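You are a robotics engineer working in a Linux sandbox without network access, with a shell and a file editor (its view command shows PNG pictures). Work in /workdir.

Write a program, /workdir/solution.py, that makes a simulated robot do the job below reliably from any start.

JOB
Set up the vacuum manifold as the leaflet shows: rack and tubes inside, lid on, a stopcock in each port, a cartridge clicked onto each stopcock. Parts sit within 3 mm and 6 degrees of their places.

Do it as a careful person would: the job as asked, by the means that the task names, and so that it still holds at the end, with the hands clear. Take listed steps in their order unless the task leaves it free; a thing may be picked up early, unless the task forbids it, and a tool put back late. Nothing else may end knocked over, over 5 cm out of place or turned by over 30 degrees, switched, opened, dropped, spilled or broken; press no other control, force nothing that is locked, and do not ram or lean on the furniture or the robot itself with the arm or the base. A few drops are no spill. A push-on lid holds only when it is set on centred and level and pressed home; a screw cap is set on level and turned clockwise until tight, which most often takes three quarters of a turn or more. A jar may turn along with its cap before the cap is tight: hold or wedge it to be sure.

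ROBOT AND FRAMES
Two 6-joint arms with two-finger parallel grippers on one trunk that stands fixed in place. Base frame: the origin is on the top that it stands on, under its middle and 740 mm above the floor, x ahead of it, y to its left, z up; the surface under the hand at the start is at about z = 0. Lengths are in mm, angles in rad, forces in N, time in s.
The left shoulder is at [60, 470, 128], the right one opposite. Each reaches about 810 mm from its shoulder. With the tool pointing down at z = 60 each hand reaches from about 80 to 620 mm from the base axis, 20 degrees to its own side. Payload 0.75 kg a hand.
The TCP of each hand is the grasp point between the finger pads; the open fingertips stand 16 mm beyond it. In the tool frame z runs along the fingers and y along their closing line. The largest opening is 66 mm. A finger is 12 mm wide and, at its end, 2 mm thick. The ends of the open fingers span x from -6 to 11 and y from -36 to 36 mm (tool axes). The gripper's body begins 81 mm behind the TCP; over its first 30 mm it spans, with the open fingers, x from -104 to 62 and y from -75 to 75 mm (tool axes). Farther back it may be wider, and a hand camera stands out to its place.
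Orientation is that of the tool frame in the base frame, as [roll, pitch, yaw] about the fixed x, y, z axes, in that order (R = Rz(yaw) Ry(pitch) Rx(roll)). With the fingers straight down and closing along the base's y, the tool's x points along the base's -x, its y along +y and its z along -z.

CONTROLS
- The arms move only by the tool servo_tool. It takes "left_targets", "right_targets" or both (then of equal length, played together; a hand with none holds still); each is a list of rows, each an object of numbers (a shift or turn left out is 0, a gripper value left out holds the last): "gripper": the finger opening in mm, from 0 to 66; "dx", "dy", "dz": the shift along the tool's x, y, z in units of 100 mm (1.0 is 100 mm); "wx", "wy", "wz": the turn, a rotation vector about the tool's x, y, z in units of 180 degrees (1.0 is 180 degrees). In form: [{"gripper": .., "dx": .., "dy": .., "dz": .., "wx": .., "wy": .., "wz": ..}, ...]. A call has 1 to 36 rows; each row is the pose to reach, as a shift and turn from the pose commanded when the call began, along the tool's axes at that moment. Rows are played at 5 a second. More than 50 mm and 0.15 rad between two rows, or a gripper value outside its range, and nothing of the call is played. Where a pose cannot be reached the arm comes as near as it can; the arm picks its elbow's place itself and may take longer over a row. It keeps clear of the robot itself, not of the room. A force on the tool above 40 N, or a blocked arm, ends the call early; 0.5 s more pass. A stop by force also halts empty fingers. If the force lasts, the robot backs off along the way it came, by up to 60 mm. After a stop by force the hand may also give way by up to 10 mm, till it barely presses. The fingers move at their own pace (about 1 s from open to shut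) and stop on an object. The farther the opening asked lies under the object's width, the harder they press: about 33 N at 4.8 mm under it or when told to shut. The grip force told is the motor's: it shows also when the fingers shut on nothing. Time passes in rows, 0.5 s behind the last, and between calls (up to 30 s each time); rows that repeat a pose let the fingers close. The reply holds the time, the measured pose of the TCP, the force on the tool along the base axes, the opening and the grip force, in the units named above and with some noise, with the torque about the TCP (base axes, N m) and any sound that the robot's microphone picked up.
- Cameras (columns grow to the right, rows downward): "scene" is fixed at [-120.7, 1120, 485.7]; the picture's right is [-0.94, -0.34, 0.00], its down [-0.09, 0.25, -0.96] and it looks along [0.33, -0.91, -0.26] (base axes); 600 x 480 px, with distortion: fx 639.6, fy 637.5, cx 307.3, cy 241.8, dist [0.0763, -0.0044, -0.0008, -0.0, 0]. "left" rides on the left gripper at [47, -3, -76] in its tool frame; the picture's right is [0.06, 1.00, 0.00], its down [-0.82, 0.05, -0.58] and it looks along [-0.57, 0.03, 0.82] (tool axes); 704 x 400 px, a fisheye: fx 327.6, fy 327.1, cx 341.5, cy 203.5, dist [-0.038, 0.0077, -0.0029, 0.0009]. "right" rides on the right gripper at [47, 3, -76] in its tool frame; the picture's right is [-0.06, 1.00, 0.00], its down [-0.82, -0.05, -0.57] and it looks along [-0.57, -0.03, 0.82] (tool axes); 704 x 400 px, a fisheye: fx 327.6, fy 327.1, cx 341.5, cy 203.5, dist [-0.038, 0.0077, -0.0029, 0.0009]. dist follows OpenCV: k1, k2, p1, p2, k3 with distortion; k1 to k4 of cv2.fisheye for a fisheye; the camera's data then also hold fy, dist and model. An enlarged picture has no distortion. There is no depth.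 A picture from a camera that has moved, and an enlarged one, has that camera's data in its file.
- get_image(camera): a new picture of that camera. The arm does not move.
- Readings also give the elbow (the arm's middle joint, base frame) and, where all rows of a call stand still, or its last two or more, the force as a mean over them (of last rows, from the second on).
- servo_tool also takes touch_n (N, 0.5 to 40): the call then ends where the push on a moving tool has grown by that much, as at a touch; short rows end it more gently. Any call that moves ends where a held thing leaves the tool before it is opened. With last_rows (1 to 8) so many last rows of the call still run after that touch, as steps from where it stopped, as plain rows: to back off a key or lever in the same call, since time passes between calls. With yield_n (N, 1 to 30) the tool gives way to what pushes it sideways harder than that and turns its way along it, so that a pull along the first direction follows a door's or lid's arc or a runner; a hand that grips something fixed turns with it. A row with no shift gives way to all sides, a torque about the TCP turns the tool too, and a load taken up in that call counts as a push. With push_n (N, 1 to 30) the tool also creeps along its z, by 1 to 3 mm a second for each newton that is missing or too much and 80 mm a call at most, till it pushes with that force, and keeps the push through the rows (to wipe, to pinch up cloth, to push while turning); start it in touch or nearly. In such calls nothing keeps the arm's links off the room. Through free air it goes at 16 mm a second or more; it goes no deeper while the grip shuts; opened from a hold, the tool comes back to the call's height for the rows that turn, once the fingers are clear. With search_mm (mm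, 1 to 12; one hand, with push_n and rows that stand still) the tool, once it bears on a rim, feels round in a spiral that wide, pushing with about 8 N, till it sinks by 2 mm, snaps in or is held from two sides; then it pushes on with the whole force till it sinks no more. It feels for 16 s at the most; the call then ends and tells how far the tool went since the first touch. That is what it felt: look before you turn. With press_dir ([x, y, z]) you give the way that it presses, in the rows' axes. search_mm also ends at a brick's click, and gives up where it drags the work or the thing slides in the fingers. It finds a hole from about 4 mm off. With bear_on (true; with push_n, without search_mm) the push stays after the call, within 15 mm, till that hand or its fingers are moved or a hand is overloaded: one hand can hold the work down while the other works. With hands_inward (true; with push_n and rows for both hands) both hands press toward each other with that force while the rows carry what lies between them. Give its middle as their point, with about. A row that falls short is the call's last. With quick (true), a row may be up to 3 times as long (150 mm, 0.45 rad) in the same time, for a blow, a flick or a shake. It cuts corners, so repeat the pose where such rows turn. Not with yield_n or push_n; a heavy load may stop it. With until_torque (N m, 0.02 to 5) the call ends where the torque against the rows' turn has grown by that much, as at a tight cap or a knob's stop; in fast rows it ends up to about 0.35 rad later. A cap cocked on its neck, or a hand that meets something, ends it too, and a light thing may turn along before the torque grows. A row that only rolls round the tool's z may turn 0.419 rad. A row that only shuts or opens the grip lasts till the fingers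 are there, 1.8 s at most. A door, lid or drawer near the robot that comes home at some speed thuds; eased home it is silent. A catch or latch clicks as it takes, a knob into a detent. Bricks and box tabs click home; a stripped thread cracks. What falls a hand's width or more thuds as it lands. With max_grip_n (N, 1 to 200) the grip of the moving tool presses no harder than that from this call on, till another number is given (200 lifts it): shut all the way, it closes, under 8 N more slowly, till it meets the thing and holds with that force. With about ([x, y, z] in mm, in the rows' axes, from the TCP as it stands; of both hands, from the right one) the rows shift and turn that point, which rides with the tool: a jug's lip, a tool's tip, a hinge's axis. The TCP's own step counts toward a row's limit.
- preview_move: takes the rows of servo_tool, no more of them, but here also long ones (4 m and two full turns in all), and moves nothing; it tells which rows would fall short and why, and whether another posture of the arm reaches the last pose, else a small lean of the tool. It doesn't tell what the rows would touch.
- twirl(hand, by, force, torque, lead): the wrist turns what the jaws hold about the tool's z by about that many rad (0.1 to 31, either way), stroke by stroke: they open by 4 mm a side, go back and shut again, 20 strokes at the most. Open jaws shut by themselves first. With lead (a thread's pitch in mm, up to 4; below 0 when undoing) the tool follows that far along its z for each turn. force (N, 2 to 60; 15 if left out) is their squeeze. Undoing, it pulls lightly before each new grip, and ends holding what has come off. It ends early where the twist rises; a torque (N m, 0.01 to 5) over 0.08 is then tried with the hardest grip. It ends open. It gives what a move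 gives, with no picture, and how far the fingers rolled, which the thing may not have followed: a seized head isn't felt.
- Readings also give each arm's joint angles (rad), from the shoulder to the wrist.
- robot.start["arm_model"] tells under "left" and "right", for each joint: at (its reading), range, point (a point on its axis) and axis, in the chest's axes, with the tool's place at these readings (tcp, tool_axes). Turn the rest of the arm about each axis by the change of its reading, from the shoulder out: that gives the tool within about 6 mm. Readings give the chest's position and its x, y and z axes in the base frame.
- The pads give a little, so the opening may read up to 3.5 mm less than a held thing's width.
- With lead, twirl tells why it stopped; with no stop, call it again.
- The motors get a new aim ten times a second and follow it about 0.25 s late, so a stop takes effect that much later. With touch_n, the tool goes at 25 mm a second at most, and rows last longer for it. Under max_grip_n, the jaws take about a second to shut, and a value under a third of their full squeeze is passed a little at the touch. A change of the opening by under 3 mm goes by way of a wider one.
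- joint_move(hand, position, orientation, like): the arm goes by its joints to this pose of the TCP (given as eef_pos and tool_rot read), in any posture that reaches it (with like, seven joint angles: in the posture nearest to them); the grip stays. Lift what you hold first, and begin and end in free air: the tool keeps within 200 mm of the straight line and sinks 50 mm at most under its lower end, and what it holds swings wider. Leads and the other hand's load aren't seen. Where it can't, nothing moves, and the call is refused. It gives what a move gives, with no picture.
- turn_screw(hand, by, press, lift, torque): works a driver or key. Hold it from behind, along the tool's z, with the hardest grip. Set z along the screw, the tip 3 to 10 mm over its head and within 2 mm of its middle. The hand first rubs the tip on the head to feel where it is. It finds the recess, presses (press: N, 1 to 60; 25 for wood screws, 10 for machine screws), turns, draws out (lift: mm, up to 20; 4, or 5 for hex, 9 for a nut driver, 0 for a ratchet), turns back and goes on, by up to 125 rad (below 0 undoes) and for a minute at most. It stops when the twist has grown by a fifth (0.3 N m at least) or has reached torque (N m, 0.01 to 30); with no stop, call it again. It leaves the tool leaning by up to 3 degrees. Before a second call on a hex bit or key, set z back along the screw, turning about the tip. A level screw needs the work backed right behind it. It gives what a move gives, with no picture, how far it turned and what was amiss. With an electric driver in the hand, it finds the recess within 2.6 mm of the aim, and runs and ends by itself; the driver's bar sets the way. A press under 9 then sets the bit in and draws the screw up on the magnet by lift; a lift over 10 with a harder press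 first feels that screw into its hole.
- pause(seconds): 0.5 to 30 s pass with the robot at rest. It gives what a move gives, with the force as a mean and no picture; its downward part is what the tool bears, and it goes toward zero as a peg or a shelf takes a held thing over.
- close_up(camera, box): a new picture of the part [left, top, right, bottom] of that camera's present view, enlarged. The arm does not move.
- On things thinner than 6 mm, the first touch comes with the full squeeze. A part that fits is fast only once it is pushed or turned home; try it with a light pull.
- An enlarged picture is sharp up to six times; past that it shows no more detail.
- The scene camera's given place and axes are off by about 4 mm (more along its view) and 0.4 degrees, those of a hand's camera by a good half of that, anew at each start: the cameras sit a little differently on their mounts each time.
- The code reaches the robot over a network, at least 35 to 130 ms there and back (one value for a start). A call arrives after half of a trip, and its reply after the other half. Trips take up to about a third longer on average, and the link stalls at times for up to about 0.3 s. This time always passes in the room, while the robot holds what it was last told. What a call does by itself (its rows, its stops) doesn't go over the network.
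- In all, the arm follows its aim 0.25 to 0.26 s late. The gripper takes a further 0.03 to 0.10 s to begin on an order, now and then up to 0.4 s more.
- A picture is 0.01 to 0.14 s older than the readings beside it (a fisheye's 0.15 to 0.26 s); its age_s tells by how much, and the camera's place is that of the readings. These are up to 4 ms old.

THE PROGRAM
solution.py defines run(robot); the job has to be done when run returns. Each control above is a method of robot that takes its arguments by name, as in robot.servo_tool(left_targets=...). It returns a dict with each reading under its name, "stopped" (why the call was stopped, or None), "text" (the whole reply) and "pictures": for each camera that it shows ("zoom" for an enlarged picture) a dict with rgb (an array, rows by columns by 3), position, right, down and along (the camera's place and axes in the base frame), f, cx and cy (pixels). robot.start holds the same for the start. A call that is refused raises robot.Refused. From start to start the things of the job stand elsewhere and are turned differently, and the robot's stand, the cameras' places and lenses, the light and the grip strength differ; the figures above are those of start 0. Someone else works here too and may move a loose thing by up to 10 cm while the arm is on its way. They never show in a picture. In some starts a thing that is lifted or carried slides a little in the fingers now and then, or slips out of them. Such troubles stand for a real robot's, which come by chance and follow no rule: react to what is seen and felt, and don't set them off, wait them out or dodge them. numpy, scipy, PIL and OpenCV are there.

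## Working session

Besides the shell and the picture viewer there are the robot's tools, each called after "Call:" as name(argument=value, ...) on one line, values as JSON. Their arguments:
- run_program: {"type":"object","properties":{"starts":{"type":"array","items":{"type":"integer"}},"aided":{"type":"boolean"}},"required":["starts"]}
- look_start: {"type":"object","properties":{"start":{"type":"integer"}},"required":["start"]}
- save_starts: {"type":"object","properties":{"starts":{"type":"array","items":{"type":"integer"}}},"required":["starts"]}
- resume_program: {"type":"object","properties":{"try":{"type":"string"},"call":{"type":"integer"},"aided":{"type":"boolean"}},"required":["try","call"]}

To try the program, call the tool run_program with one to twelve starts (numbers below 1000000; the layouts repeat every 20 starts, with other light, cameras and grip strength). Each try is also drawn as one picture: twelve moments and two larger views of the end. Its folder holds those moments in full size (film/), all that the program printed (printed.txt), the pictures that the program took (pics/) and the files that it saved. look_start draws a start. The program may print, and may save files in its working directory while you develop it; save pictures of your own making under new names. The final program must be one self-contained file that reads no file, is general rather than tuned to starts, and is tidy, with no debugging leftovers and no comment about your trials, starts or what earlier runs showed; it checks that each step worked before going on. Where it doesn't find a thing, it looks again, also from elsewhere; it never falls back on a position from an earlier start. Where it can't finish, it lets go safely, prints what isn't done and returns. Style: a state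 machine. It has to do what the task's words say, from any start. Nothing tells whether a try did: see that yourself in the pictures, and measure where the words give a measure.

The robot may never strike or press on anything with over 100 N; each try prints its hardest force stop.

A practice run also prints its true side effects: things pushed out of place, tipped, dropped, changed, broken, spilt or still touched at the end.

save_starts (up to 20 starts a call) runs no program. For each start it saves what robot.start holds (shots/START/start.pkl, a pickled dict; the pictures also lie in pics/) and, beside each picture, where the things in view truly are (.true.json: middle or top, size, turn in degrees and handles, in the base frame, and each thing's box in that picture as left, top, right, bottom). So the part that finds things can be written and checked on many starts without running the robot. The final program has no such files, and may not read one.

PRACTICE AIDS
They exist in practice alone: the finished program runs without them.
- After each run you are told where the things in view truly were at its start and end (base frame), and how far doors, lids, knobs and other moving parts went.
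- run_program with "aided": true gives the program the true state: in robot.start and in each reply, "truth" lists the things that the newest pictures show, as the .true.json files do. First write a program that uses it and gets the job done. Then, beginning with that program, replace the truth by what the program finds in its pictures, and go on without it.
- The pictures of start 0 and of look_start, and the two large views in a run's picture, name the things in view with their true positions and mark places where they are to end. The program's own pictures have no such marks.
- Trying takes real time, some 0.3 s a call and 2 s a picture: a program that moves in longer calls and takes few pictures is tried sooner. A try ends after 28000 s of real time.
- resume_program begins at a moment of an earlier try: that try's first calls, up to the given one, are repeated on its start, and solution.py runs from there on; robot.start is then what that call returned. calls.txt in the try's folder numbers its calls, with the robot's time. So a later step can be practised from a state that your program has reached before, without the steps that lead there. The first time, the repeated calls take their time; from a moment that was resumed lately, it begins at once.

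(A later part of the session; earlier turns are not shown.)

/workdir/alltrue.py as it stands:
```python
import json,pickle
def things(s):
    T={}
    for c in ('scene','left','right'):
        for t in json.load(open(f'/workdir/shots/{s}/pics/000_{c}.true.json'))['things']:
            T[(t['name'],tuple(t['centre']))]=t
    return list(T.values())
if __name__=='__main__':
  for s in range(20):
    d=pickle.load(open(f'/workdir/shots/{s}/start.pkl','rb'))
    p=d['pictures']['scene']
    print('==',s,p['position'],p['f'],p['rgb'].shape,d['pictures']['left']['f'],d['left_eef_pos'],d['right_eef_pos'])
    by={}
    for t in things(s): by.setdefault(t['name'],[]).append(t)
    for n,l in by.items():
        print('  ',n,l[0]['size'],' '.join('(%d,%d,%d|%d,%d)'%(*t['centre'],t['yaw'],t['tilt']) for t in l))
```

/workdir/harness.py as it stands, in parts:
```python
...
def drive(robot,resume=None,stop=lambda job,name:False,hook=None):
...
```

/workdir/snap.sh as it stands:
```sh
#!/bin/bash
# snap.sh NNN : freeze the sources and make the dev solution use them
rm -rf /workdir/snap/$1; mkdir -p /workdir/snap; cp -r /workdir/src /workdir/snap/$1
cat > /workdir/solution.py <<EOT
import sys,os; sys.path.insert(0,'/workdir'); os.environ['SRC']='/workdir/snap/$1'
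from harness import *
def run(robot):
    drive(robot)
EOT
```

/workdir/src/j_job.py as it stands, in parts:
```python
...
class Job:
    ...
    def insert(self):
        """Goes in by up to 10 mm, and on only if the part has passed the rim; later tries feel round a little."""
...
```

```bash
cd /workdir && cat src/e_arm.py
```

```text
# ---------------------------------------------------------------- an arm with its camera

SLACK = np.array([4.5, 2.4, 2.8, 2.6, 1, 4.1]) / 1000  # friction: how far each joint trails its command, unloaded
SIGNS = {'left': (-1, 1, 1, -1, 1, -1), 'right': 1}  # of the joint readings
STIFFNESS = np.array([75, 240, 227, 50, 80, 30]) * 1000  # N mm / rad


def dense(side, path, shift, turn):
    """The joint path with its steps cut up so that none moves the tool by more than that."""
    out = [path[0]]
    for a, b in zip(path, path[1:]):
        T = frames(side, np.linspace(a, b, 9))[6]
        size = max(np.max(norm(between(A, B).reshape(2, 3)) / (shift, turn)) for A, B in zip(T, T[1:]))
        out += list(np.linspace(a, b, int(8.3 * size) + 2)[1:])
    return np.array(out)


def sag(side, q):
    """How far each joint's command has to lie off it to bear the arm's own weight."""
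    F = frames(side, q)
    lumps = (F[2, :3, 3], 1, 2), (F[3, :3, 3], .8, 3), (place(F[6], (-10, 0, -120)), .9, 6)
    moment = sum(mass * np.cross(at - F[:6, :3, 3], Z) * (np.arange(6) < borne)[:, None] for at, mass, borne in lumps)
    return np.einsum('nij,nj,ni->n', F[:6, :3, :3], AXES, moment) * (0, 2, 2, 11, 6.5, 0) * 1e-5


def camera_pose(data):
    T = pose(data['position'])
    u, _, v = np.linalg.svd(np.c_[data['right'], data['down'], data['along']])
    T[:3, :3] = u @ v
    return T


class JointErrors(Node):
    """Six numbers in the filter, one for each joint reading."""

    def __init__(self, world, degrees):
        super().__init__(world, None, np.zeros(6), np.diag((np.array(degrees) * DEG) ** 2))

    def correct(self, step):
        self.local = self.local + step


class Arm(JointErrors):
    """A joint reading is off by a constant, and by a wave over the joint's turn."""

    def __init__(self, world, robot, side):
        super().__init__(world, (.9, .4, .4, 2, 1.3, 2.7))
        self.waves = {wave: JointErrors(world, (.3, .25, .25, .5, .5, .4)) for wave in (np.sin, np.cos)}
        self.robot, self.side, self.held, self.clicked = robot, side, None, False
        self.note(robot.start)
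        self.optics = {key: robot.start['pictures'][side][key] for key in ('f', 'fy', 'cx', 'cy', 'dist')}
        self.extent = np.array(robot.start['pictures'][side]['rgb'].shape[1::-1])
        self.mount = inverse(frames(side, self.reading)[6]) @ camera_pose(robot.start['pictures'][side])
        self.lens = Node(world, self, self.mount, spread(2.5, .3))
        self.tips = Thing(world, 'fingertips', self, np.eye(4), spread(.3, .2))
        self.trim, self.push = np.zeros(6), np.zeros(3)  # what is added to the commands; the force that the hand is to exert
        self.guess()

    def error(self, reading):
        return self.local + sum(wave(reading) * height.local for wave, height in self.waves.items())

    @property
    def q(self):
        return self.reading + self.error(self.reading)

    @property
    def pose(self):
        return frames(self.side, self.q)[6]

    def slope(self):
        J = np.zeros((6, len(self.world.P)))
        J[:, self.rows] = jacobian(self.side, self.q)
        for wave, height in self.waves.items():
            J[:, height.rows] = J[:, self.rows] * wave(self.reading)
        return J

    def note(self, reply):
        self.angles = [float(angle) for angle in reply[self.side + '_joint angles']]
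        T = frames(self.side, np.delete(self.angles, 2) * SIGNS[self.side])[6]
        T[:3, 3] = reply[self.side + '_eef_pos']
        self.reading = joints(self.side, T)
        self.gap = reply[self.side + '_finger_gap']
        self.clicked |= 'snap' in reply['text'] or 'click' in reply['text']

    def guess(self):
        """Rows count from the last command; at first, and after a stop, that is known only by where the arm hangs."""
        self.command, self.guessed = self.reading + sag(self.side, self.reading), True

    def affirm(self):
        """Gives a guessed command outright, so that it is known from here on."""
        if self.guessed:
            T = frames(self.side, self.command)[6]
            angles = np.array([heading(T[2, [2, 1]]), -np.arcsin(T[2, 0]), heading(T[:2, 0])])
            with suppress(self.robot.Refused):
                self.note(self.robot.joint_move(
                    hand=self.side, position=T[:3, 3].tolist(), orientation=angles.tolist(), like=self.angles))
                self.guessed = False

    def play(self, commands, gap=None, pace=1., **options):
        """Runs through these joint commands; a stop is Trouble."""
        commands = dense(self.side, [self.command, *commands], 45 * pace, .14 * pace)[1:]
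        for chunk in np.array_split(commands, -(-len(commands) // 36)):
            poses = inverse(frames(self.side, self.command)[6]) @ frames(self.side, chunk)[6]
            steps = [between(np.eye(4), T) / np.repeat([100, np.pi], 3) for T in poses]
            rows = [dict(zip(('dx', 'dy', 'dz', 'wx', 'wy', 'wz'), step.tolist())) for step in steps]
            if gap is not None:
                rows[0]['gripper'] = float(gap)
            reply = self.robot.servo_tool(**{self.side + '_targets': rows}, **options)
            self.note(reply)
            self.command = chunk[-1]
            if reply['stopped']:
                self.guess()
                raise Trouble(f"the {self.side} arm stopped: {reply['stopped']}")

    def grip(self, gap):
        self.play([self.command] * 2, gap)

    def lead(self, reading, way):
        """The command that brings the joints to this reading when they move that way."""
        droop = sag(self.side, reading) + self.push @ jacobian(self.side, reading)[:3] / STIFFNESS
        return reading + droop + self.trim + way * (SLACK + .5 * np.abs(droop))

    def follow(self, path, learn=0., **options):
        """Takes the true joints along the path, and learns that share of how far they fall short."""
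        path = np.array([self.q, *path])
        path = path - self.error(path - self.error(path))
        self.blur(np.diag(np.abs(np.diff(path, axis=0)).sum(0) * 1e-3 ** 2))
        ways = np.clip(np.diff(path, axis=0) / 1e-4, -1, 1)
        commands = [self.lead(reading, way) for reading, way in zip(path[1:], ways)]
        self.play(commands + [commands[-1]] * 2 + [self.lead(path[-1], 0)], **options)
        self.trim = .98 * self.trim + learn * np.abs(ways[-1]) * np.clip(path[-1] - self.reading, -.004, .004)

    def glide(self, T, step=2., learn=.15, **options):
        """Takes the tool straight to that pose, step mm a row."""
        whole = between(self.pose, T)
        rows = int(max(norm(whole[:3]), 200 * norm(whole[3:]), 12) / step) + 1
        path = np.unwrap(joints(self.side, nudged(self.pose, np.linspace(0, whole, rows + 1))), axis=0)
        if np.abs(np.diff(path, axis=0)).max() > .5:
            raise Trouble(f'the {self.side} arm cannot go straight there')
        self.follow(np.clip(path[1:], LOWEST - .1, HIGHEST + .04), learn, **options)

    def back_off(self, gap):
        """Opens the fingers that far and draws them back."""
        if abs(self.gap - gap) > 2:
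            self.grip(gap)
        self.glide(self.pose @ pose(-45 * Z), 4)

    def press(self, force):
        """Presses down with this force on what the hand touches."""
        extra = -force * jacobian(self.side, self.reading)[2] / STIFFNESS
        self.play([self.command + share * extra for share in (*np.linspace(0, 1, int(force / 2) + 2)[1:], 1, 1)])

    def ease(self):
        """Lets up, so that the hand stays where it is."""
        rest = self.lead(self.reading, 0)
        self.play([(self.command + rest) / 2, rest])

    def fisheye(self, points):
        """Where points in the camera's frame show in its whole picture."""
        angle = np.arctan2(norm(points[..., :2]), points[..., 2])
        angle = angle * np.polyval(np.r_[self.optics['dist'][::-1], 1], angle ** 2)
        return (unit(points[..., :2]) * angle[..., None] * (self.optics['f'], self.optics['fy'])
                + (self.optics['cx'], self.optics['cy']))

    def close_up(self, points, margin=0.):
        """A picture round these points of the room, with the fingers masked."""
        at = self.fisheye(carry(inverse(self.lens.pose), points))
        low, high = np.clip(at.min(0) - margin, 0, self.extent), np.clip(at.max(0) + margin, 0, self.extent)
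        half = np.clip((high - low).max() / 2, 45, self.extent[1] / 2)
        middle = np.clip((low + high) / 2, half, self.extent - half)
        box = [int(edge) for edge in np.r_[middle - half, middle + half]]
        return self.develop(self.robot.close_up(camera=self.side, box=box)['pictures']['zoom'])

    def develop(self, data):
        self.reading = joints(self.side, camera_pose(data) @ inverse(self.mount))
        picture = Picture(data, self)
        if self.gap > OPEN - 1.5 and self.tips.expected(self.lens)[1][0, 0] > .2 ** 2:
            self.world.track(picture, self.tips, loose=False)
        hand = picture.depths(jaws(self.gap), inverse(self.lens.local), .3 + 2 * np.sqrt(self.lens.expected(self)[1][0, 0]))
        picture.apart &= np.isinf(hand)
        picture.free &= hand >= (picture.depths(self.held.solids, self.held.seen_from(self.lens)[0], 2) if self.held else np.inf)
        return picture
```

```bash
cd /workdir && cat src/i_grasp.py src/k_run.py
```

```text
# ---------------------------------------------------------------- grasps and seats

Move = namedtuple('Move', 'cost arm part grip width opening seat goal')
Grip = namedtuple('Grip', 'width spots tilts cost on turns', defaults=(0, np.eye(4), True))
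ANY_TILT = range(0, 170, 15)
GRIPS = {  # spots: the gripped point's height, and how far the fingertips reach past it; turns: it fits at any spin
    'rack': [Grip(13.6, [(84, 9)], (0, 15, 28, 40)), Grip(15.6, [(84, 9)], (0, 15, 28, 40), 1, turned(Z, 90 * DEG))],
    'lid': [Grip(32, [(30, 9), (32, 6)], (0, 15, 28, 40)), Grip(16, [(37, 4)], (0, 15), 2, turned(Z, 90 * DEG))],
    'tube': [Grip(16, [(80, 9), (80, 3)], (0, 15, 30, 45, 60))],
    'stopcock': [Grip(12.4, [(29, 11), (32, 5.5), (31, 3), (31, 1.5)], (0, 15, 30, 45, 60, 75))],
    'cartridge': [Grip(15.6, [(48, 9), (48, 5.5), (48, 3), (36, 9)], (35, 45, 55, 65, 78))]}
RESCUES = {  # good enough to take a part out of a tight place
    'tube': [Grip(16, grid((10, 45, 80), (2, 5.5)), ANY_TILT)],
    'stopcock': [Grip(12.4, grid((28, 32, 36), (1.5, 4)), ANY_TILT), Grip(5.8, grid((1, 4), (1.5, 4)), ANY_TILT, 2),
                 Grip(36.9, grid([0], (2, 5.5)), [0], 1, pose(18.4 * Z, 90 * DEG * X)),
                 *(Grip(21.4, grid([18], (2, 5.5)), ANY_TILT, 1, pose(-3.2 * Y, yaw * Z), False) for yaw in (0, np.pi))],
    'cartridge': [Grip(15.6, grid((11, 26, 42, 60), (2, 5.5)), ANY_TILT), Grip(4.3, grid([1], (1.5, 4)), ANY_TILT, 3)]}
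Manner = namedtuple('Manner', 'grips spare slant room')  # spare: how much wider than the part the fingers open
USUAL = Manner(GRIPS, 10, .4, .6), Manner(GRIPS, 5, .4, .6)
DARING = Manner(RESCUES, 7, .5, .6), Manner(RESCUES, 4, .6, -1), Manner(RESCUES, 3, .7, -3)
FREEDOM = {'rack': (1, 1, 0, 0, 0, 1), 'stopcock': (0, 0, 0, 0, 0, 1), 'cartridge': (0, 0, 0, 0, 0, 1)}
SUNK = {'rack': 7, 'tube': 4.5, 'lid': 4.5, 'stopcock': 2.6, 'cartridge': 2.6}  # seen any higher, it hangs
BACK, HOVER = 70, 18  # how far from the grasp, and how far over the seat's mouth, the hand first looks


class Seat:
    """A place for a part on its owner; a final one is where the leaflet shows it."""

    def __init__(self, owner, local, depth, final):
        self.owner, self.local, self.depth, self.final = owner, local, depth, final

    @property
    def pose(self):
        return self.owner.pose @ self.local


def spins(kind):
    """The turns about its own axis at which a part is tried."""
    return turned(Z, np.arange(0, 360, 180 if kind in BIG else 10) * DEG)


def grips(kind, W, grip):
    """Tool poses in the part's frame, by sort and spin, with their costs; W is the part's pose."""
    height, reach, tilt = np.array([(*spot, tilt * DEG) for spot in grip.spots
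                                    for tilt in np.union1d(grip.tilts, np.negative(grip.tilts))]).T[..., None]
    level = turned(Z, heading(W[2]) * (W[2, 2] < .9 and grip.turns))  # on a lying part the fingers close level
    G = level @ spins(kind) @ grip.on @ pose(height[..., None] * Z) @ pointing(0, tilt) @ pose((reach[..., None] - 16) * Z - 3 * X)
    corners = [solid.corners for solid in SHAPES[kind]]
    points = carry(inverse(G), np.concatenate(corners + [(ends + np.roll(ends, 8, 0)) / 2 for ends in corners])).reshape(-1, 3)
    swept = fingers(grip.width + .2, 64, (-27, 0, 23, 36), (-3, 0, 10, 12))
    touch = np.min([finger.distance(points - 1.5 * Z) for finger in swept], 0).reshape(*G.shape[:2], -1).min(2) < 0
    touch[:, 1:] |= not grip.turns
    return G, np.where(touch, np.inf, grip.cost + 8 / (reach + 1) + np.minimum(np.abs(tilt), 1.4) ** 2)


def strain(arm, T, rise, gap, part, cost, least=.6):
    """Adds to the cost how awkward each tool pose is; the arm has to reach it, above it and behind it."""
    q = joints(arm.side, T)
    ok = np.isfinite(cost) & within(q) & within(joints(arm.side, pose(rise * Z) @ T)) & within(joints(arm.side, T @ pose(-45 * Z)))
    out = np.full(cost.shape, np.inf)
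    if ok.any():
        room = clearance(arm, q[ok], gap, (part,))[:, 0]
        margin = np.minimum(q[ok] - LOWEST, HIGHEST - q[ok])
        out[ok] = (cost[ok] + np.where(room > least, 6 / np.clip(room, .6, 8) + 5 * np.maximum(.6 - room, 0), np.inf)
                   + 4 * np.maximum(.35 - margin, 0).sum(1))
    return out


def passable(arm, T, shift, gap, part, least=.6):
    """Whether the tool can go straight from T by that shift."""
    q = joints(arm.side, pose(np.linspace(0, shift, 9)) @ T)
    return within(q).all() and np.abs(np.diff(q, axis=0)).max() < .4 and clearance(arm, q, gap, (part,))[:, 0].min() > least - .3


def placings(arm, part, G, width, seat, cost):
    """The tool poses at the seat for these grips, with their costs; a slanting view shows both tip and seat."""
    T = seat.pose @ G
    sight = unit(place(T, 16 * Z) - place(T, arm.mount[:3, 3]))
    unseen = place(inverse(G), 0 * Z)[..., 0] > 30
    return T, strain(arm, T, seat.depth + HOVER, width + 6, part, cost + 6 * (norm(sight[..., :2]) - .5) ** 2 + 3 * unseen)


def insertable(arm, T, width, part, seat):
    return passable(arm, T, (seat.depth + HOVER) * Z, width, part) and passable(arm, T, -45 * T[:3, 2], width + 6, part)


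def any_spin(part, seat):
    """Whether the part may sit there at any of its spins."""
    return not (seat.final and part.kind == 'stopcock')


def lift_of(part):
    return max(part.seat.depth + 12 if part.seat else 0, 45)


def picks(arm, part, W, rise, manner, whim):
    """The width, tool poses and costs of each grip on the part at pose W; whim lets chance into the costs."""
    for grip in manner.grips.get(part.kind, ()):
        G, cost = grips(part.kind, W, grip)
        slant = np.abs((W @ G)[..., 2, 1]) * (W[2, 2] < .9)
        cost = np.where((slant < manner.slant) & ((W @ G)[..., 2, 2] < 0), cost + 8 * slant + whim * RANDOM.random(cost.shape), np.inf)
        yield grip.width, G, strain(arm, W @ G, rise, grip.width + manner.spare, part, cost, manner.room)


def holds(arm, part, manner, whim):
    """Moves that grip a seated part, to set it right where it is."""
    for width, G, costs in picks(arm, part, part.pose, 0, manner, whim):
        for index in zip(*np.unravel_index(np.argsort(costs, None)[:8], costs.shape)):
            T, opening = part.pose @ G[index], width + manner.spare
            if np.isfinite(costs[index]) and passable(arm, T, -BACK * T[:3, 2], opening, part, manner.room):
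                yield Move(costs[index], arm, part, G[index], width, opening, part.seat, home(part, part.seat))


def plan(arm, part, W, seats, manner, whim):
    """The arm's best move of the part from pose W to each seat that it can take it to."""
    options, spare = list(picks(arm, part, W, lift_of(part), manner, whim)), manner.spare
    for seat in seats:
        moves = []
        for width, G, pick in options:
            free, usable = any_spin(part, seat), np.isfinite(pick)
            T, put = placings(arm, part, G, width, seat, np.where(usable | (free & usable.any(1)[:, None]), 0, np.inf))
            for _ in range(25):
                total = pick + (put.min(1, keepdims=True) if free else put)
                i, j = np.unravel_index(total.argmin(), total.shape)
                k, start = put[i].argmin() if free else j, W @ G[i, j]
                if not np.isfinite(total[i, j]):
                    break
                if not (passable(arm, start, -BACK * start[:3, 2], width + spare, part, manner.room)
                        and passable(arm, start, lift_of(part) * Z, width, part, manner.room)):
                    pick[i, j] = np.inf
                elif not insertable(arm, T[i, k], width, part, seat):
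                    put[i, k] = np.inf
                else:
                    goal = seat.local @ G[i, k] @ inverse(G[i, j])
                    moves.append(Move(total[i, j], arm, part, G[i, j], width, width + spare, seat, goal))
                    break
        if moves:
            yield min(moves, key=lambda move: move.cost)


def replan(move, seats):
    """The move as it can be finished with the part as it now sits in the fingers, or None."""
    arm, part = move.arm, move.part
    for seat in seats:
        G = spins(part.kind)[:None if any_spin(part, seat) else 1] @ inverse(part.local)
        T, cost = placings(arm, part, G, move.width, seat, .3 * norm(joints(arm.side, seat.pose @ G) - arm.q))
        for k in np.argsort(cost)[:12]:
            if np.isfinite(cost[k]) and insertable(arm, T[k], move.width, part, seat):
                return move._replace(seat=seat, goal=seat.local @ G[k] @ part.local)
    return None


def home(part, seat):
    """The rightly seated pose on the seat's owner that is nearest to the part's; a clicked one rights its owner too."""
    spin = heading((inverse(seat.local) @ part.seen_from(seat.owner)[0])[:3, 0])
    spin = np.pi * round(spin / np.pi) if part.kind in BIG else spin * any_spin(part, seat)
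    righted = inverse(seat.owner.local) @ seat.owner.seat.local if part.clicked and seat.owner.seat else np.eye(4)
    return righted @ seat.local @ turned(Z, spin)


def offset(part, seat, down):
    """The step, in its owner's axes, from the part to its home; if it is down, only where it has play."""
    step = between(part.seen_from(seat.owner)[0], home(part, seat))
    return step * FREEDOM.get(part.kind, 0) if down else step


def misfit(part, seat, down):
    """How far the part is off its seat, as a share of the 3 mm and 6 degrees allowed; a rack's outer tubes count too."""
    step, points = offset(part, seat, down), part.box.corners.mean(0) + np.outer(SLOTS, X) * (part.kind == 'rack')
    return max(norm(step[:3] + np.cross(step[3:], points)).max() / 3, norm(step[3:]) / (6 * DEG))


def sunk(part, seat):
    """Whether the part is down in its seat all round."""
    bottom = carry(inverse(seat.pose) @ part.pose, part.box.corners[::2])
    return bottom[:, 2].max() < (SUNK[part.kind] if seat.final else seat.depth * .6)


class Planner:
    """Knows the seats, and chooses what goes where."""

    def __init__(self, world, arms):
        self.world, self.arms, self.places, self.shifted, self.whim = world, arms, {}, [], 0

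    def seats(self, kind, table=SEATS):
        """All seats for that kind, or all its stations."""
        name, spots, depth = table.get(kind, (None, (), 0))
        owners = [owner for owner in self.world.all(name) if name not in SEATS or (owner.seat and owner.seat.final)]
        for owner in owners:
            turn = np.pi * (name == 'lid' and owner.local[0, 0] < 0) * Z  # the handles go to the tank's front
            self.places.setdefault((owner, kind), [Seat(owner, pose(at, turn), depth, table is SEATS) for at in spots])
        return [seat for owner in owners for seat in self.places[owner, kind]]

    def free(self, kind, table=SEATS):
        return [seat for seat in self.seats(kind, table) if all(part.seat is not seat for part in self.world.things)]

    def take_stock(self):
        """Notes which parts have left their seats, which are down in them, and which stand in a station."""
        for part in self.world.things:
            seat = part.seat
            if seat and (seat.owner not in self.world.things or norm(offset(part, seat, part.settled)[:2]) > 9):
                part.seat, part.clicked, part.settled = None, False, False
            elif seat and seat.final and not part.settled and part.kind != 'cartridge' and sunk(part, seat):
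                part.settle(home(part, seat))
            if not part.seat:
                part.seat = next((seat for seat in self.free(part.kind, STATIONS) if misfit(part, seat, False) < 3), None)

    def spots(self, part):
        """Open places on the table to put the part down, those between the arms first; a small one is laid."""
        rest = pose(.5 * Z) if part.kind in BIG else pose((-part.box.size / 2, 0, 9.5), 90 * DEG * Y)
        T = pose(RANDOM.uniform((80, -400, 0), (600, 400, 0), (600, 3)), np.outer(RANDOM.uniform(-np.pi, np.pi, 600), Z)) @ rest
        points = carry(T, lattice(part.box)).reshape(-1, 3)
        room = np.min([solid.distance(points) for solid in ROOM[1:] + self.world.walls()] + [
            thing.distance(points) for thing in self.world.things if thing is not part], 0).reshape(len(T), -1).min(1)
        order = np.argsort(np.abs(T[:, 1, 3]) / 4 - np.minimum(room, 80) + RANDOM.uniform(0, 60, len(T)))
        return [Seat(self.world.table, T[i], 0, False) for i in order[room[order] > 22][:20]]

    def moves(self, part, seats, W=None, manners=USUAL):
        """The best move to each of the seats that can be reached, the cheapest first."""
        for manner in manners:
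            moves = [move for arm in self.arms for move in plan(arm, part, part.pose if W is None else W, seats, manner, self.whim)]
            if moves:
                break
        return sorted(moves, key=lambda move: move.cost)

    def righting(self, part):
        for manner in (*USUAL, Manner(GRIPS, 4, .4, -1)):
            moves = [move for arm in self.arms for move in holds(arm, part, manner, self.whim)]
            if moves:
                return min(moves, key=lambda move: move.cost)
        return None

    def relay(self, part, seat):
        """A move to a place from which the part can go on to the seat."""
        for places in self.free(part.kind, STATIONS), self.spots(part) * (part.kind != 'tube'):
            for move in self.moves(part, places)[:8]:
                if self.moves(part, [seat], move.seat.owner.pose @ move.goal):
                    return move
        for other in self.world.all('tube') * (part.kind == 'tube'):  # a seated tube moves on and leaves its hole
            if other.seat and other.seat.final and other not in self.shifted:
                for move in self.moves(other, [seat]):
                    self.shifted.append(other)
                    return move
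        return None

    def next_move(self, kind):
        """Pairs the loose parts with the free seats, and begins with the hardest pair."""
        seats = self.free(kind)
        loose = [part for part in self.world.all(kind) if not (part.seat and part.seat.final)]
        direct = {(part, move.seat): move for part in loose for move in self.moves(part, seats)[::-1]}
        costs = np.array([[direct[part, seat].cost if (part, seat) in direct else 99 for seat in seats] for part in loose])

        def hardness(pair):
            move = direct.get(pair)
            return move.cost + norm(move.seat.pose[:3, 3] - SHOULDERS[move.arm.side]) / 20 if move else 999

        for pair in sorted(((loose[i], seats[j]) for i, j in zip(*linear_sum_assignment(costs))), key=hardness, reverse=True):
            move = direct.get(pair) or self.relay(*pair)
            if move:
                return move
        for part in RANDOM.permutation(loose):
            for move in (self.moves(part, self.free(kind, STATIONS) * (not part.seat))
                         or self.moves(part, self.spots(part)[:6], None, USUAL + DARING)):
                return move
        return None


def run(robot):
    job = Job(robot)
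    state = job.begin
    while state:
        state = job.step(state)
```

```bash
cd /workdir && cat src/j_job.py
```

```text
# ---------------------------------------------------------------- the job

WEIGHTS = {'rack': 1.2, 'lid': 2.}
PRESSES = {'lid': 18, 'stopcock': 14, 'cartridge': 16}
LIMITS = (.55, .65, .75, .85, np.inf)  # the misfit that is let pass, by how often the part has been righted


class Job:
    """The state machine: each state is a method that returns the next one."""

    def __init__(self, robot):
        self.robot, self.hands = robot, Hands(robot)
        self.world, self.arms = self.hands.world, self.hands.arms
        self.planner, self.count = Planner(self.world, self.arms), Counter()
        self.move, self.origin, self.free_height, self.stopping = None, None, 0, False

    def step(self, state):
        try:
            return state()
        except Exception as trouble:
            print(f'{state.__name__}: {trouble}')
            if self.tries(('trouble', self.progress()), 16):
                return self.recover
            return self.give_up if self.tries('last steps', 6) else self.report

    def tries(self, what, most):
        """Counts a try, and tells whether it is still allowed."""
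        self.count[what] += 1
        return self.count[what] <= most

    def seated(self, *kinds):
        return [part for part in self.world.things if part.kind in kinds and part.seat and part.seat.final]

    def progress(self):
        return len(self.seated(*SEATS))

    def amiss(self, part):
        """Whether a seated part should be righted."""
        rightings = self.count['right', part]
        return misfit(part, part.seat, True) > LIMITS[min(rightings, 4)] if part.settled else rightings < 3

    def aim(self, height, aside=(0, 0)):
        """The tool's pose that holds the part that high over its seat."""
        return self.move.seat.owner.pose @ pose((*aside, height)) @ self.move.goal @ inverse(self.move.part.local)

    def astray(self):
        """The step from the part's goal to where it is, in the axes of the seat's owner."""
        return between(self.move.goal, self.move.part.seen_from(self.move.seat.owner)[0])

    def mouth(self):
        """Points round the opening of the seat."""
        seat, part = self.move.seat, self.move.part
        if part.kind in BIG and seat.final:
            return carry(seat.owner.pose, grid((-114, -57, 0, 57, 114), (-48, 48), (15, 122)))
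        return carry(seat.pose @ pose(seat.depth * Z), grid((-24, -8, 8, 24), (-16, 0, 16), (-10, 1)))

    def look(self, margin=30, seat=False):
        """Looks at the part, and at its seat too if told; returns the things seen."""
        arm, part = self.move.arm, self.move.part
        points, chief = (np.r_[part.corners, self.mouth()], (part, self.move.seat.owner)) if seat else (part.corners, (part,))
        return self.world.update(arm.close_up(points, margin), chief)

    def holding(self):
        return -5 < self.move.arm.gap - self.move.width < 3

    # ------------------------------------------------------------ finding the things

    def begin(self):
        for arm in self.arms:
            self.hands.park(arm)
        return self.survey

    def survey(self):
        self.hands.survey()
        if self.world.clutter > LOW:
            unsure = self.hands.unseen.sum() > 60 or min(map(len, self.world.seams.values())) < 2
            if self.tries(('first survey', self.hands.restarts), 40 if any(map(self.world.missing, BIG)) else 18 * unsure):
                return self.survey
            self.world.clutter = LOW
        return self.search

    def search(self):
        visits, most = self.hands.visits, 3 + self.count['survey', self.progress()] // 2
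        hints = [hint for hint in self.world.hints if len(visits(hint)) < most and self.world.missing(hint.kind)]
        if not hints:
            return self.choose
        self.hands.examine(min(hints, key=lambda hint: 1000 * len(visits(hint)) + norm(hint.at - self.arms[1].pose[:3, 3])))
        return self.search

    def inspect(self):
        """Views what has been put together so far."""
        shut = self.seated('lid')
        parts = self.seated('lid', 'stopcock', 'cartridge') if shut else self.seated('rack', 'tube')
        points = np.concatenate([carry(part.pose, part.box.corners[1::2] + Z) for part in parts or self.world.all('tank')])
        self.world.update(self.hands.view(points, 270), parts + self.world.all('tank'), 400)
        return self.choose

    # ------------------------------------------------------------ choosing the next move

    def choose(self):
        world, planner, progress = self.world, self.planner, self.progress()
        self.move, planner.whim = None, 1.5 * self.count['trouble', progress]
        if self.stopping or not self.tries(('choose', progress), 70):
            return self.finish
        planner.take_stock()
        kind = next((kind for kind in SEATS if len(self.seated(kind)) < COUNTS[kind]), None)
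        if kind and (world.missing(SEATS[kind][0]) or len(world.all(kind)) == len(self.seated(kind)) or kind in BIG and world.missing(kind)):
            return self.survey if self.tries(('survey', progress), 25) else self.finish
        rightings = sum(self.count['right', part] for part in self.seated('rack', 'cartridge'))
        if kind in (*BIG, None) and self.tries(('inspect', kind, rightings), 2):
            return self.inspect
        covered = self.seated('rack', 'tube') * len(self.seated('lid')) + [part.seat.owner for part in self.seated('cartridge')]
        covered += self.seated('rack') * (kind == 'tube')
        for part in self.seated(*SEATS):
            if part not in covered and self.amiss(part):
                self.move = planner.righting(part)
                if self.move:
                    return self.approach
                self.count['right', part] += 1
        if not kind:
            return self.finish
        self.move = planner.next_move(kind)
        if self.move:
            return self.approach
        if world.missing(kind) and self.tries(('survey', progress), 8):
            return self.survey
        for part in set(world.all(kind)) - set(self.seated(kind)):
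            self.hands.review(part)
        raise Trouble(f'no way to move a {kind}')

    # ------------------------------------------------------------ taking a part

    def approach(self):
        arm, part = self.move.arm, self.move.part
        before = part.pose
        self.hands.go(arm, [joints(arm.side, before @ self.move.grip @ pose(-BACK * Z))])
        if clearance(arm, arm.q[None], OPEN)[0, 0] > 5:
            arm.grip(OPEN)
        if part not in self.look(40) and part not in self.look(90):
            return self.miss
        change = between(before, part.pose)
        if norm(change[:3]) > 9 or norm(change[3:]) > 9 * DEG or (part.seat is self.move.seat and not self.amiss(part)):
            return self.choose
        arm.grip(self.move.opening)
        return self.close_in

    def miss(self):
        """The part does not show where it should: it is looked for from elsewhere."""
        part = self.move.part
        self.count['right', part] += part.settled
        self.hands.review(part)
        raise Trouble(f'the {part.kind} did not show where it was')

    def close_in(self):
        arm, part = self.move.arm, self.move.part
        arm.glide(part.pose @ self.move.grip @ pose(-25 * Z), 6)
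        if part not in self.look() and part not in self.look(70) and part.misses:
            raise Trouble(f'the {part.kind} is not in front of the fingers')
        return self.grasp

    def grasp(self):
        arm, part, grip = self.move.arm, self.move.part, self.move.grip
        arm.glide(part.pose @ grip, 2.5)
        if norm((arm.pose - part.pose @ grip)[:3, 3]) > 6:
            raise Trouble(f'the fingers did not get round the {part.kind}')
        arm.grip(0)
        if not self.holding():
            part.blur(loosely(part.kind, part.local, 3, 200 / part.box.size))
            raise Trouble(f'the fingers missed the {part.kind}')
        self.origin = part.seat or Seat(self.world.table, part.pose, 0, False)
        self.free_height, self.count['jam'], arm.clicked = part.pose[2, 3] + lift_of(part), 0, False
        arm.held, part.settled = part, False
        part.attach(arm, loosely(part.kind, inverse(grip), 1.3, 130 / part.box.size))
        ends = (place(grip, 10 * Z)[2] + np.array([[-8], [8]])) * grip[2, :3]  # the fingers centre these points of its axis
        slope = np.c_[[Y, Y], np.cross(ends, Y)]
        part.observe(arm, inverse(grip), slope.T @ slope / .4 ** 2)
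        if part.seat is not self.move.seat:
            return self.lift
        self.count['right', part], self.count['in hand', part] = self.count['right', part] + 1, 0
        self.look(15, True)
        return self.right

    def lift(self):
        arm, part = self.move.arm, self.move.part
        arm.push = WEIGHTS.get(part.kind, 0) * Z
        arm.glide(pose(max(self.free_height - part.pose[2, 3], 0) * Z) @ arm.pose, 3)
        if part.seat:
            part.seat.owner.jostle()
        part.seat = None
        if not self.holding():
            raise Trouble(f'the {part.kind} slipped out')
        if part not in self.look(15):
            part.blur(loosely(part.kind, part.local, 2, 400 / part.box.size))
            self.look(50)
        return self.carry

    # ------------------------------------------------------------ seating it

    def carry(self):
        arm, part, planner = self.move.arm, self.move.part, self.planner
        wanted = [self.move.seat] + planner.free(part.kind) if self.count['jam'] < 9 and not self.stopping else []
        self.move = replan(self.move, wanted + planner.free(part.kind, STATIONS) + [self.origin] + planner.spots(part)) or self.move
        seat, seen = self.move.seat, []
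        for glances in (2 * (part.kind in BIG) or self.count['jam'] > 0, 1):
            for _ in range(glances * (seat.depth > 0)):
                self.hands.glance(arm, self.aim(seat.depth + HOVER), self.mouth())
                seen += self.world.update(arm.close_up(self.mouth(), 30), [part, seat.owner])
            if glances and seat.depth and seat.owner.misses and all(thing.base is not seat.owner.base for thing in seen):
                return self.find_owner
            self.hands.go(arm, [joints(arm.side, self.aim(seat.depth + HOVER))])
            seen += self.look(15, True)
            if seat.owner in seen or not seat.depth:
                break
        return self.align if seat.depth else self.lay

    def find_owner(self):
        owner = self.move.seat.owner.base
        self.hands.lose(owner)
        while self.world.missing(owner.kind) and self.tries('find owner', 12):
            self.hands.survey()
        if self.world.missing(owner.kind):
            return self.give_up
        return self.carry

    def lay(self):
        self.move.arm.glide(self.aim(0), 2.5, 0)
        return self.release

    def align(self):
        arm, seat = self.move.arm, self.move.seat
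        arm.push = WEIGHTS.get(self.move.part.kind, 0) * Z
        self.free_height, arm.clicked = seat.pose[2, 3] + seat.depth + 12, False
        arm.glide(self.aim(seat.depth + 9), 2.5)
        self.look(8, True)
        return self.insert

    def insert(self):
        """Goes in by up to 10 mm, and on only if the part has passed the rim; later tries feel round a little."""
        arm, part, seat = self.move.arm, self.move.part, self.move.seat
        for peck in range(1 + 3 * (self.count['jam'] > 0)):
            aside = turned(Z, 2.1 * peck + 2.4 * self.count['jam'])[:2, 0] * (peck > 0) * min(.8 + .2 * self.count['jam'], 2)
            arm.glide(self.aim(seat.depth + 4, aside), 1.5)
            arm.glide(self.aim(max(seat.depth - 10, 0), aside), 1.3, 0)
            if self.astray()[2] > seat.depth - 4.5:
                arm.press(5)
                arm.ease()
            if self.astray()[2] < seat.depth - (1 if part.kind in MARKS and seat.final else 3):
                if seat.depth > 20:
                    arm.glide(self.aim(0), 3, 0)
                return self.press
        return self.jammed

    def right(self):
        """Shifts and turns a part that is in its seat."""
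        arm, part, seat = self.move.arm, self.move.part, self.move.seat
        step = twice(seat.owner.pose) @ offset(part, seat, True)
        arm.glide(nudged(part.pose, step) @ inverse(part.local), 1, 0)
        if part.clicked:
            seat.owner.blur(PLAY['stopcock'])
        self.move = self.move._replace(goal=home(part, seat))
        return self.press

    def press(self):
        arm, part, seat = self.move.arm, self.move.part, self.move.seat
        snaps, arm.push = seat.final and part.kind == 'cartridge', 0 * Z
        arm.press(PRESSES.get(part.kind, 4) if seat.final and not part.clicked else 4)
        if snaps and not (arm.clicked or part.clicked):
            arm.press(5)
        arm.ease()
        part.clicked |= snaps and arm.clicked
        seat.owner.jostle()
        self.look(8, True)
        if not part.clicked and (self.astray()[2] < -7 or norm(self.astray()[:2]) > 9):
            self.count['jam'] += 1
            raise Trouble(f'the {part.kind} has missed its seat')
        if not part.clicked and not sunk(part, seat):
            return self.jammed
        part.clicked = snaps and (part.clicked or not self.tries(('silent', part), 1))
        if seat.final and not snaps and misfit(part, seat, True) > .45 and self.tries(('in hand', part), 2):
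            return self.right
        return self.release

    def jammed(self):
        """The part bears on something: most times a new look from close by will do."""
        self.count['jam'] += 1
        print(f'the {self.move.part.kind} did not go in')
        if not self.count['jam'] % 3:
            raise Trouble('taking it out for a new approach')
        if self.astray()[2] < self.move.seat.depth - 10:
            self.move.arm.glide(pose((self.free_height - self.move.part.pose[2, 3]) * Z) @ self.move.arm.pose, 3)
        return self.align

    def release(self):
        arm, part, seat = self.move.arm, self.move.part, self.move.seat
        arm.push = 0 * Z
        arm.grip(self.move.width + 6)
        arm.held, part.seat = None, seat if seat.depth else None
        part.attach(seat.owner, loosely(part.kind, self.move.goal, 1, 60 / part.box.size) * (1 if seat.depth else 9))
        if part.clicked:
            part.reset(seat.owner, seat.local @ turned(Z, heading(part.local[:3, 0])), PLAY[part.kind])
            part.settled = True
        arm.back_off(self.move.width + 6)
        return self.check

    def check(self):
        part, seat = self.move.part, self.move.seat
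        if part not in self.look(15, True) + [part] * part.settled and part not in self.look(60, True) and (part.misses or not seat.depth):
            return self.miss
        return self.choose

    # ------------------------------------------------------------ trouble, and the end

    def recover(self):
        arm = self.move.arm if self.move else None
        if arm and arm.held:
            arm.grip(0)
            if self.holding():
                self.count['jam'] += self.count['trouble', self.progress()] > 4
                return self.release if arm.held.clicked or arm.held.seat is self.move.seat else self.lift
            return self.dropped
        move, self.move = self.move, None
        if move and (arm.gap < move.width or move.part.distance(arm.pose[None, :3, 3]) < 30):
            arm.back_off(move.opening)
        return self.search if self.world.clutter == LOW else self.survey

    def dropped(self):
        """The part has left the fingers: if it was over its seat or its old place, it is looked for there first."""
        arm, part = self.move.arm, self.move.part
        arm.held, arm.push = None, 0 * Z
        under = [seat for seat in (self.move.seat, self.origin) if norm((part.pose - seat.pose)[:2, 3]) < 8]
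        if not under:
            self.hands.lose(part)
            return self.recover
        seat = under[0]
        part.reset(seat.owner, home(part, seat), loosely(part.kind, seat.local, 3, 300 / part.box.size))
        part.seat = seat if seat.depth else None
        arm.back_off(self.move.opening)
        return self.miss

    def give_up(self):
        """What is held is put back; then nothing more is begun."""
        self.stopping = True
        if self.move and self.move.arm.held and self.count['last steps'] < 4:
            return self.recover
        if self.move and self.move.arm.held:
            return self.set_down
        return self.finish

    def set_down(self):
        """Lowers the part straight onto what is under it."""
        arm = self.move.arm
        for _ in range(30):
            before = arm.pose[2, 3]
            arm.glide(pose(-15 * Z) @ arm.pose, 2, 0)
            if arm.pose[2, 3] > before - 6:
                break
        self.move = self.move._replace(seat=Seat(self.world.table, self.move.part.pose, 0, False))
        return self.release

    def finish(self):
        for arm in self.arms:
            self.hands.park(arm)
        return self.report

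    def report(self):
        for kind in SEATS:
            done = [part for part in self.seated(kind) if part.settled and misfit(part, part.seat, True) < 1]
            if len(done) < COUNTS[kind]:
                print(f'not done: {COUNTS[kind] - len(done)} of {COUNTS[kind]} {kind}(s) not seen in place')
```

```bash
cd /workdir && cat harness.py; OMP_NUM_THREADS=1 timeout 500 python dry.py v 0 | tail -20
```

```text
from dv import *
import dv,traceback
real_print=print
class Spy:
    verbose=False
    def __init__(s,robot,log,n=0): s.r=robot;s.start=robot.start;s.n=n;s.log=log;s.t=0;s.last=robot.start
    def __getattr__(s,k):
        f=getattr(s.r,k)
        if not callable(f) or k=='Refused': return f
        def call(**kw):
            r=f(**kw);s.n+=1;s.t=r.get('time_s',s.t);s.last=r
            if r.get('stopped'): s.log('    STOP '+str(r['stopped'])[:150])
            if k=='servo_tool':
                side='left' if 'left_targets' in kw else 'right';s.log(f"      {s.n} {len(kw[side+'_targets'])}r f{r1(r[side+'_contact_force'])} z{r[side+'_eef_pos'][2]}") if s.verbose else None
            odd=[l for l in r['text'].splitlines() if l.strip() and not l.startswith(('left','right','chest','time'))]
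            if odd and k!='close_up': s.log(f'    TEXT {s.n} '+' | '.join(odd)[:200])
            if k=='close_up' and 'truth' in r: pickle.dump(r['truth'],open(f'st/t{Recorder.me.n:03d}.pkl','wb'))
            return r
        return call
_track=World.track
def track(self,pic,th,*a,**k):
    self.lastfit=None;r=_track(self,pic,th,*a,**k);f=self.lastfit;self.lastfit=None
    if r is not None and f and hasattr(Recorder,'me'): Recorder.me.notes.append(f"{th.kind[:5] if ' ' not in th.kind else th.kind[0]+'T'}{'*'*isinstance(th.parent,Arm)}{'+' if r else '-'}{f.matched*10:.0f}"+('' if r else f'(c{f.colour:.1f}l{f.least:.1f}s{f.surprise:.0f})'))
    return r
_locate=World.locate
def locate(self,*a,**k):
    f=_locate(self,*a,**k);self.lastfit=max(f,self.lastfit,key=lambda f:f.merit) if getattr(self,'lastfit',None) else f;return f
World.track=track;World.locate=locate
_adopt=World.adopt
def adopt(self,pic,kind,f):
    _adopt(self,pic,kind,f)
    if hasattr(Recorder,'me'): Recorder.me.notes.append(f'NEW:{kind[:5]}{f.matched*100:.0f}')
World.adopt=adopt
def r1(v): return '('+' '.join(f'{x:.1f}' for x in v)+')'
def drive(robot,resume=None,stop=lambda job,name:False,hook=None):
    out=open('log.txt','w',buffering=1);log=lambda s:real_print(s,file=out);spy=Spy(robot,log);dv.print=lambda s:log('!! '+s)
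    if resume: job,name,spy.n=restore(resume,spy);state=getattr(job,name)
    if not resume: job=Job(spy);state=job.begin
    rec=Recorder(job);rec.notes=[];job.log=None
    if hook: state=hook(job,spy,log) or state
    while state:
        name=state.__name__;rec.save(f'c{spy.n:04d}',(job,name,spy.n));n0,p0=spy.n,rec.n;rec.notes.clear()
        if stop(job,name): break
        if name=='choose' and not resume and not hasattr(rec,'found'):
            rec.found=1;pickle.dump([(t.kind,t.pose) for t in job.world.things],open('world.pkl','wb'));log('FOUND '+str([len(job.world.all(k)) for k in COUNTS])+str({k:[int(x) for x in v] for k,v in job.world.seams.items()}))
        def wrapped(state=state):
            try: return state()
            except (Trouble,robot.Refused): raise
            except Exception: log(traceback.format_exc());raise
        wrapped.__name__=name;cpu=time.process_time()
        try: state=job.step(wrapped)
        except Exception: real_print(traceback.format_exc()[-400:]);state=None
        m=job.move;o=f'c{n0} p{p0} {spy.t:.0f}s {name} '
        if m and name=='choose': o+=f'== {m.part.kind} at {r1(m.part.middle)} {m.arm.side} cost {m.cost:.1f} tilt {np.arccos(-m.grip[2,2])/DEG:.0f} seat {r1(m.seat.local[:3,3])}{"" if m.seat.final else " RELAY"} '
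        if m and name in('approach','close_in','grasp','lift'): 
            d=between(inverse(m.grip),m.part.seen_from(m.arm)[0]);o+=f'{r1(d[:3])}{r1(d[3:]/DEG)} gap {m.arm.gap:.1f} '
        if m and name in('carry','align','insert','right','lay','press','release','check'): d=job.astray();o+=f'{r1(d[:3])}{r1(d[3:]/DEG)} '
        if time.process_time()-cpu>5: o+=f'cpu{time.process_time()-cpu:.0f} '
        log(o+' '.join(rec.notes))
    rec.save('end',job)
    real_print('cpu',round(time.process_time()),[len(job.seated(k)) for k in SEATS],'troubles',sum(v for k,v in job.count.items() if k[0]=='trouble'))
    return job,spy
0 OK 12 Rl2 Tl3 Tl3 Tl2 Tl2 Tl2 Tl2 Lr3 sr8 Sr3 Sr3 Sl3 Sr3 Sl3 cr19 cr11 cr9 cr9 cr8 cr7
```

```bash
cd /workdir && ./snap.sh 037 && cat > solution.py <<'EOT'
import sys,os; sys.path.insert(0,'/workdir'); os.environ['SRC']='/workdir/snap/037'
from harness import *
def run(robot):
    drive(robot)
EOT
```

```text
(no output)
```

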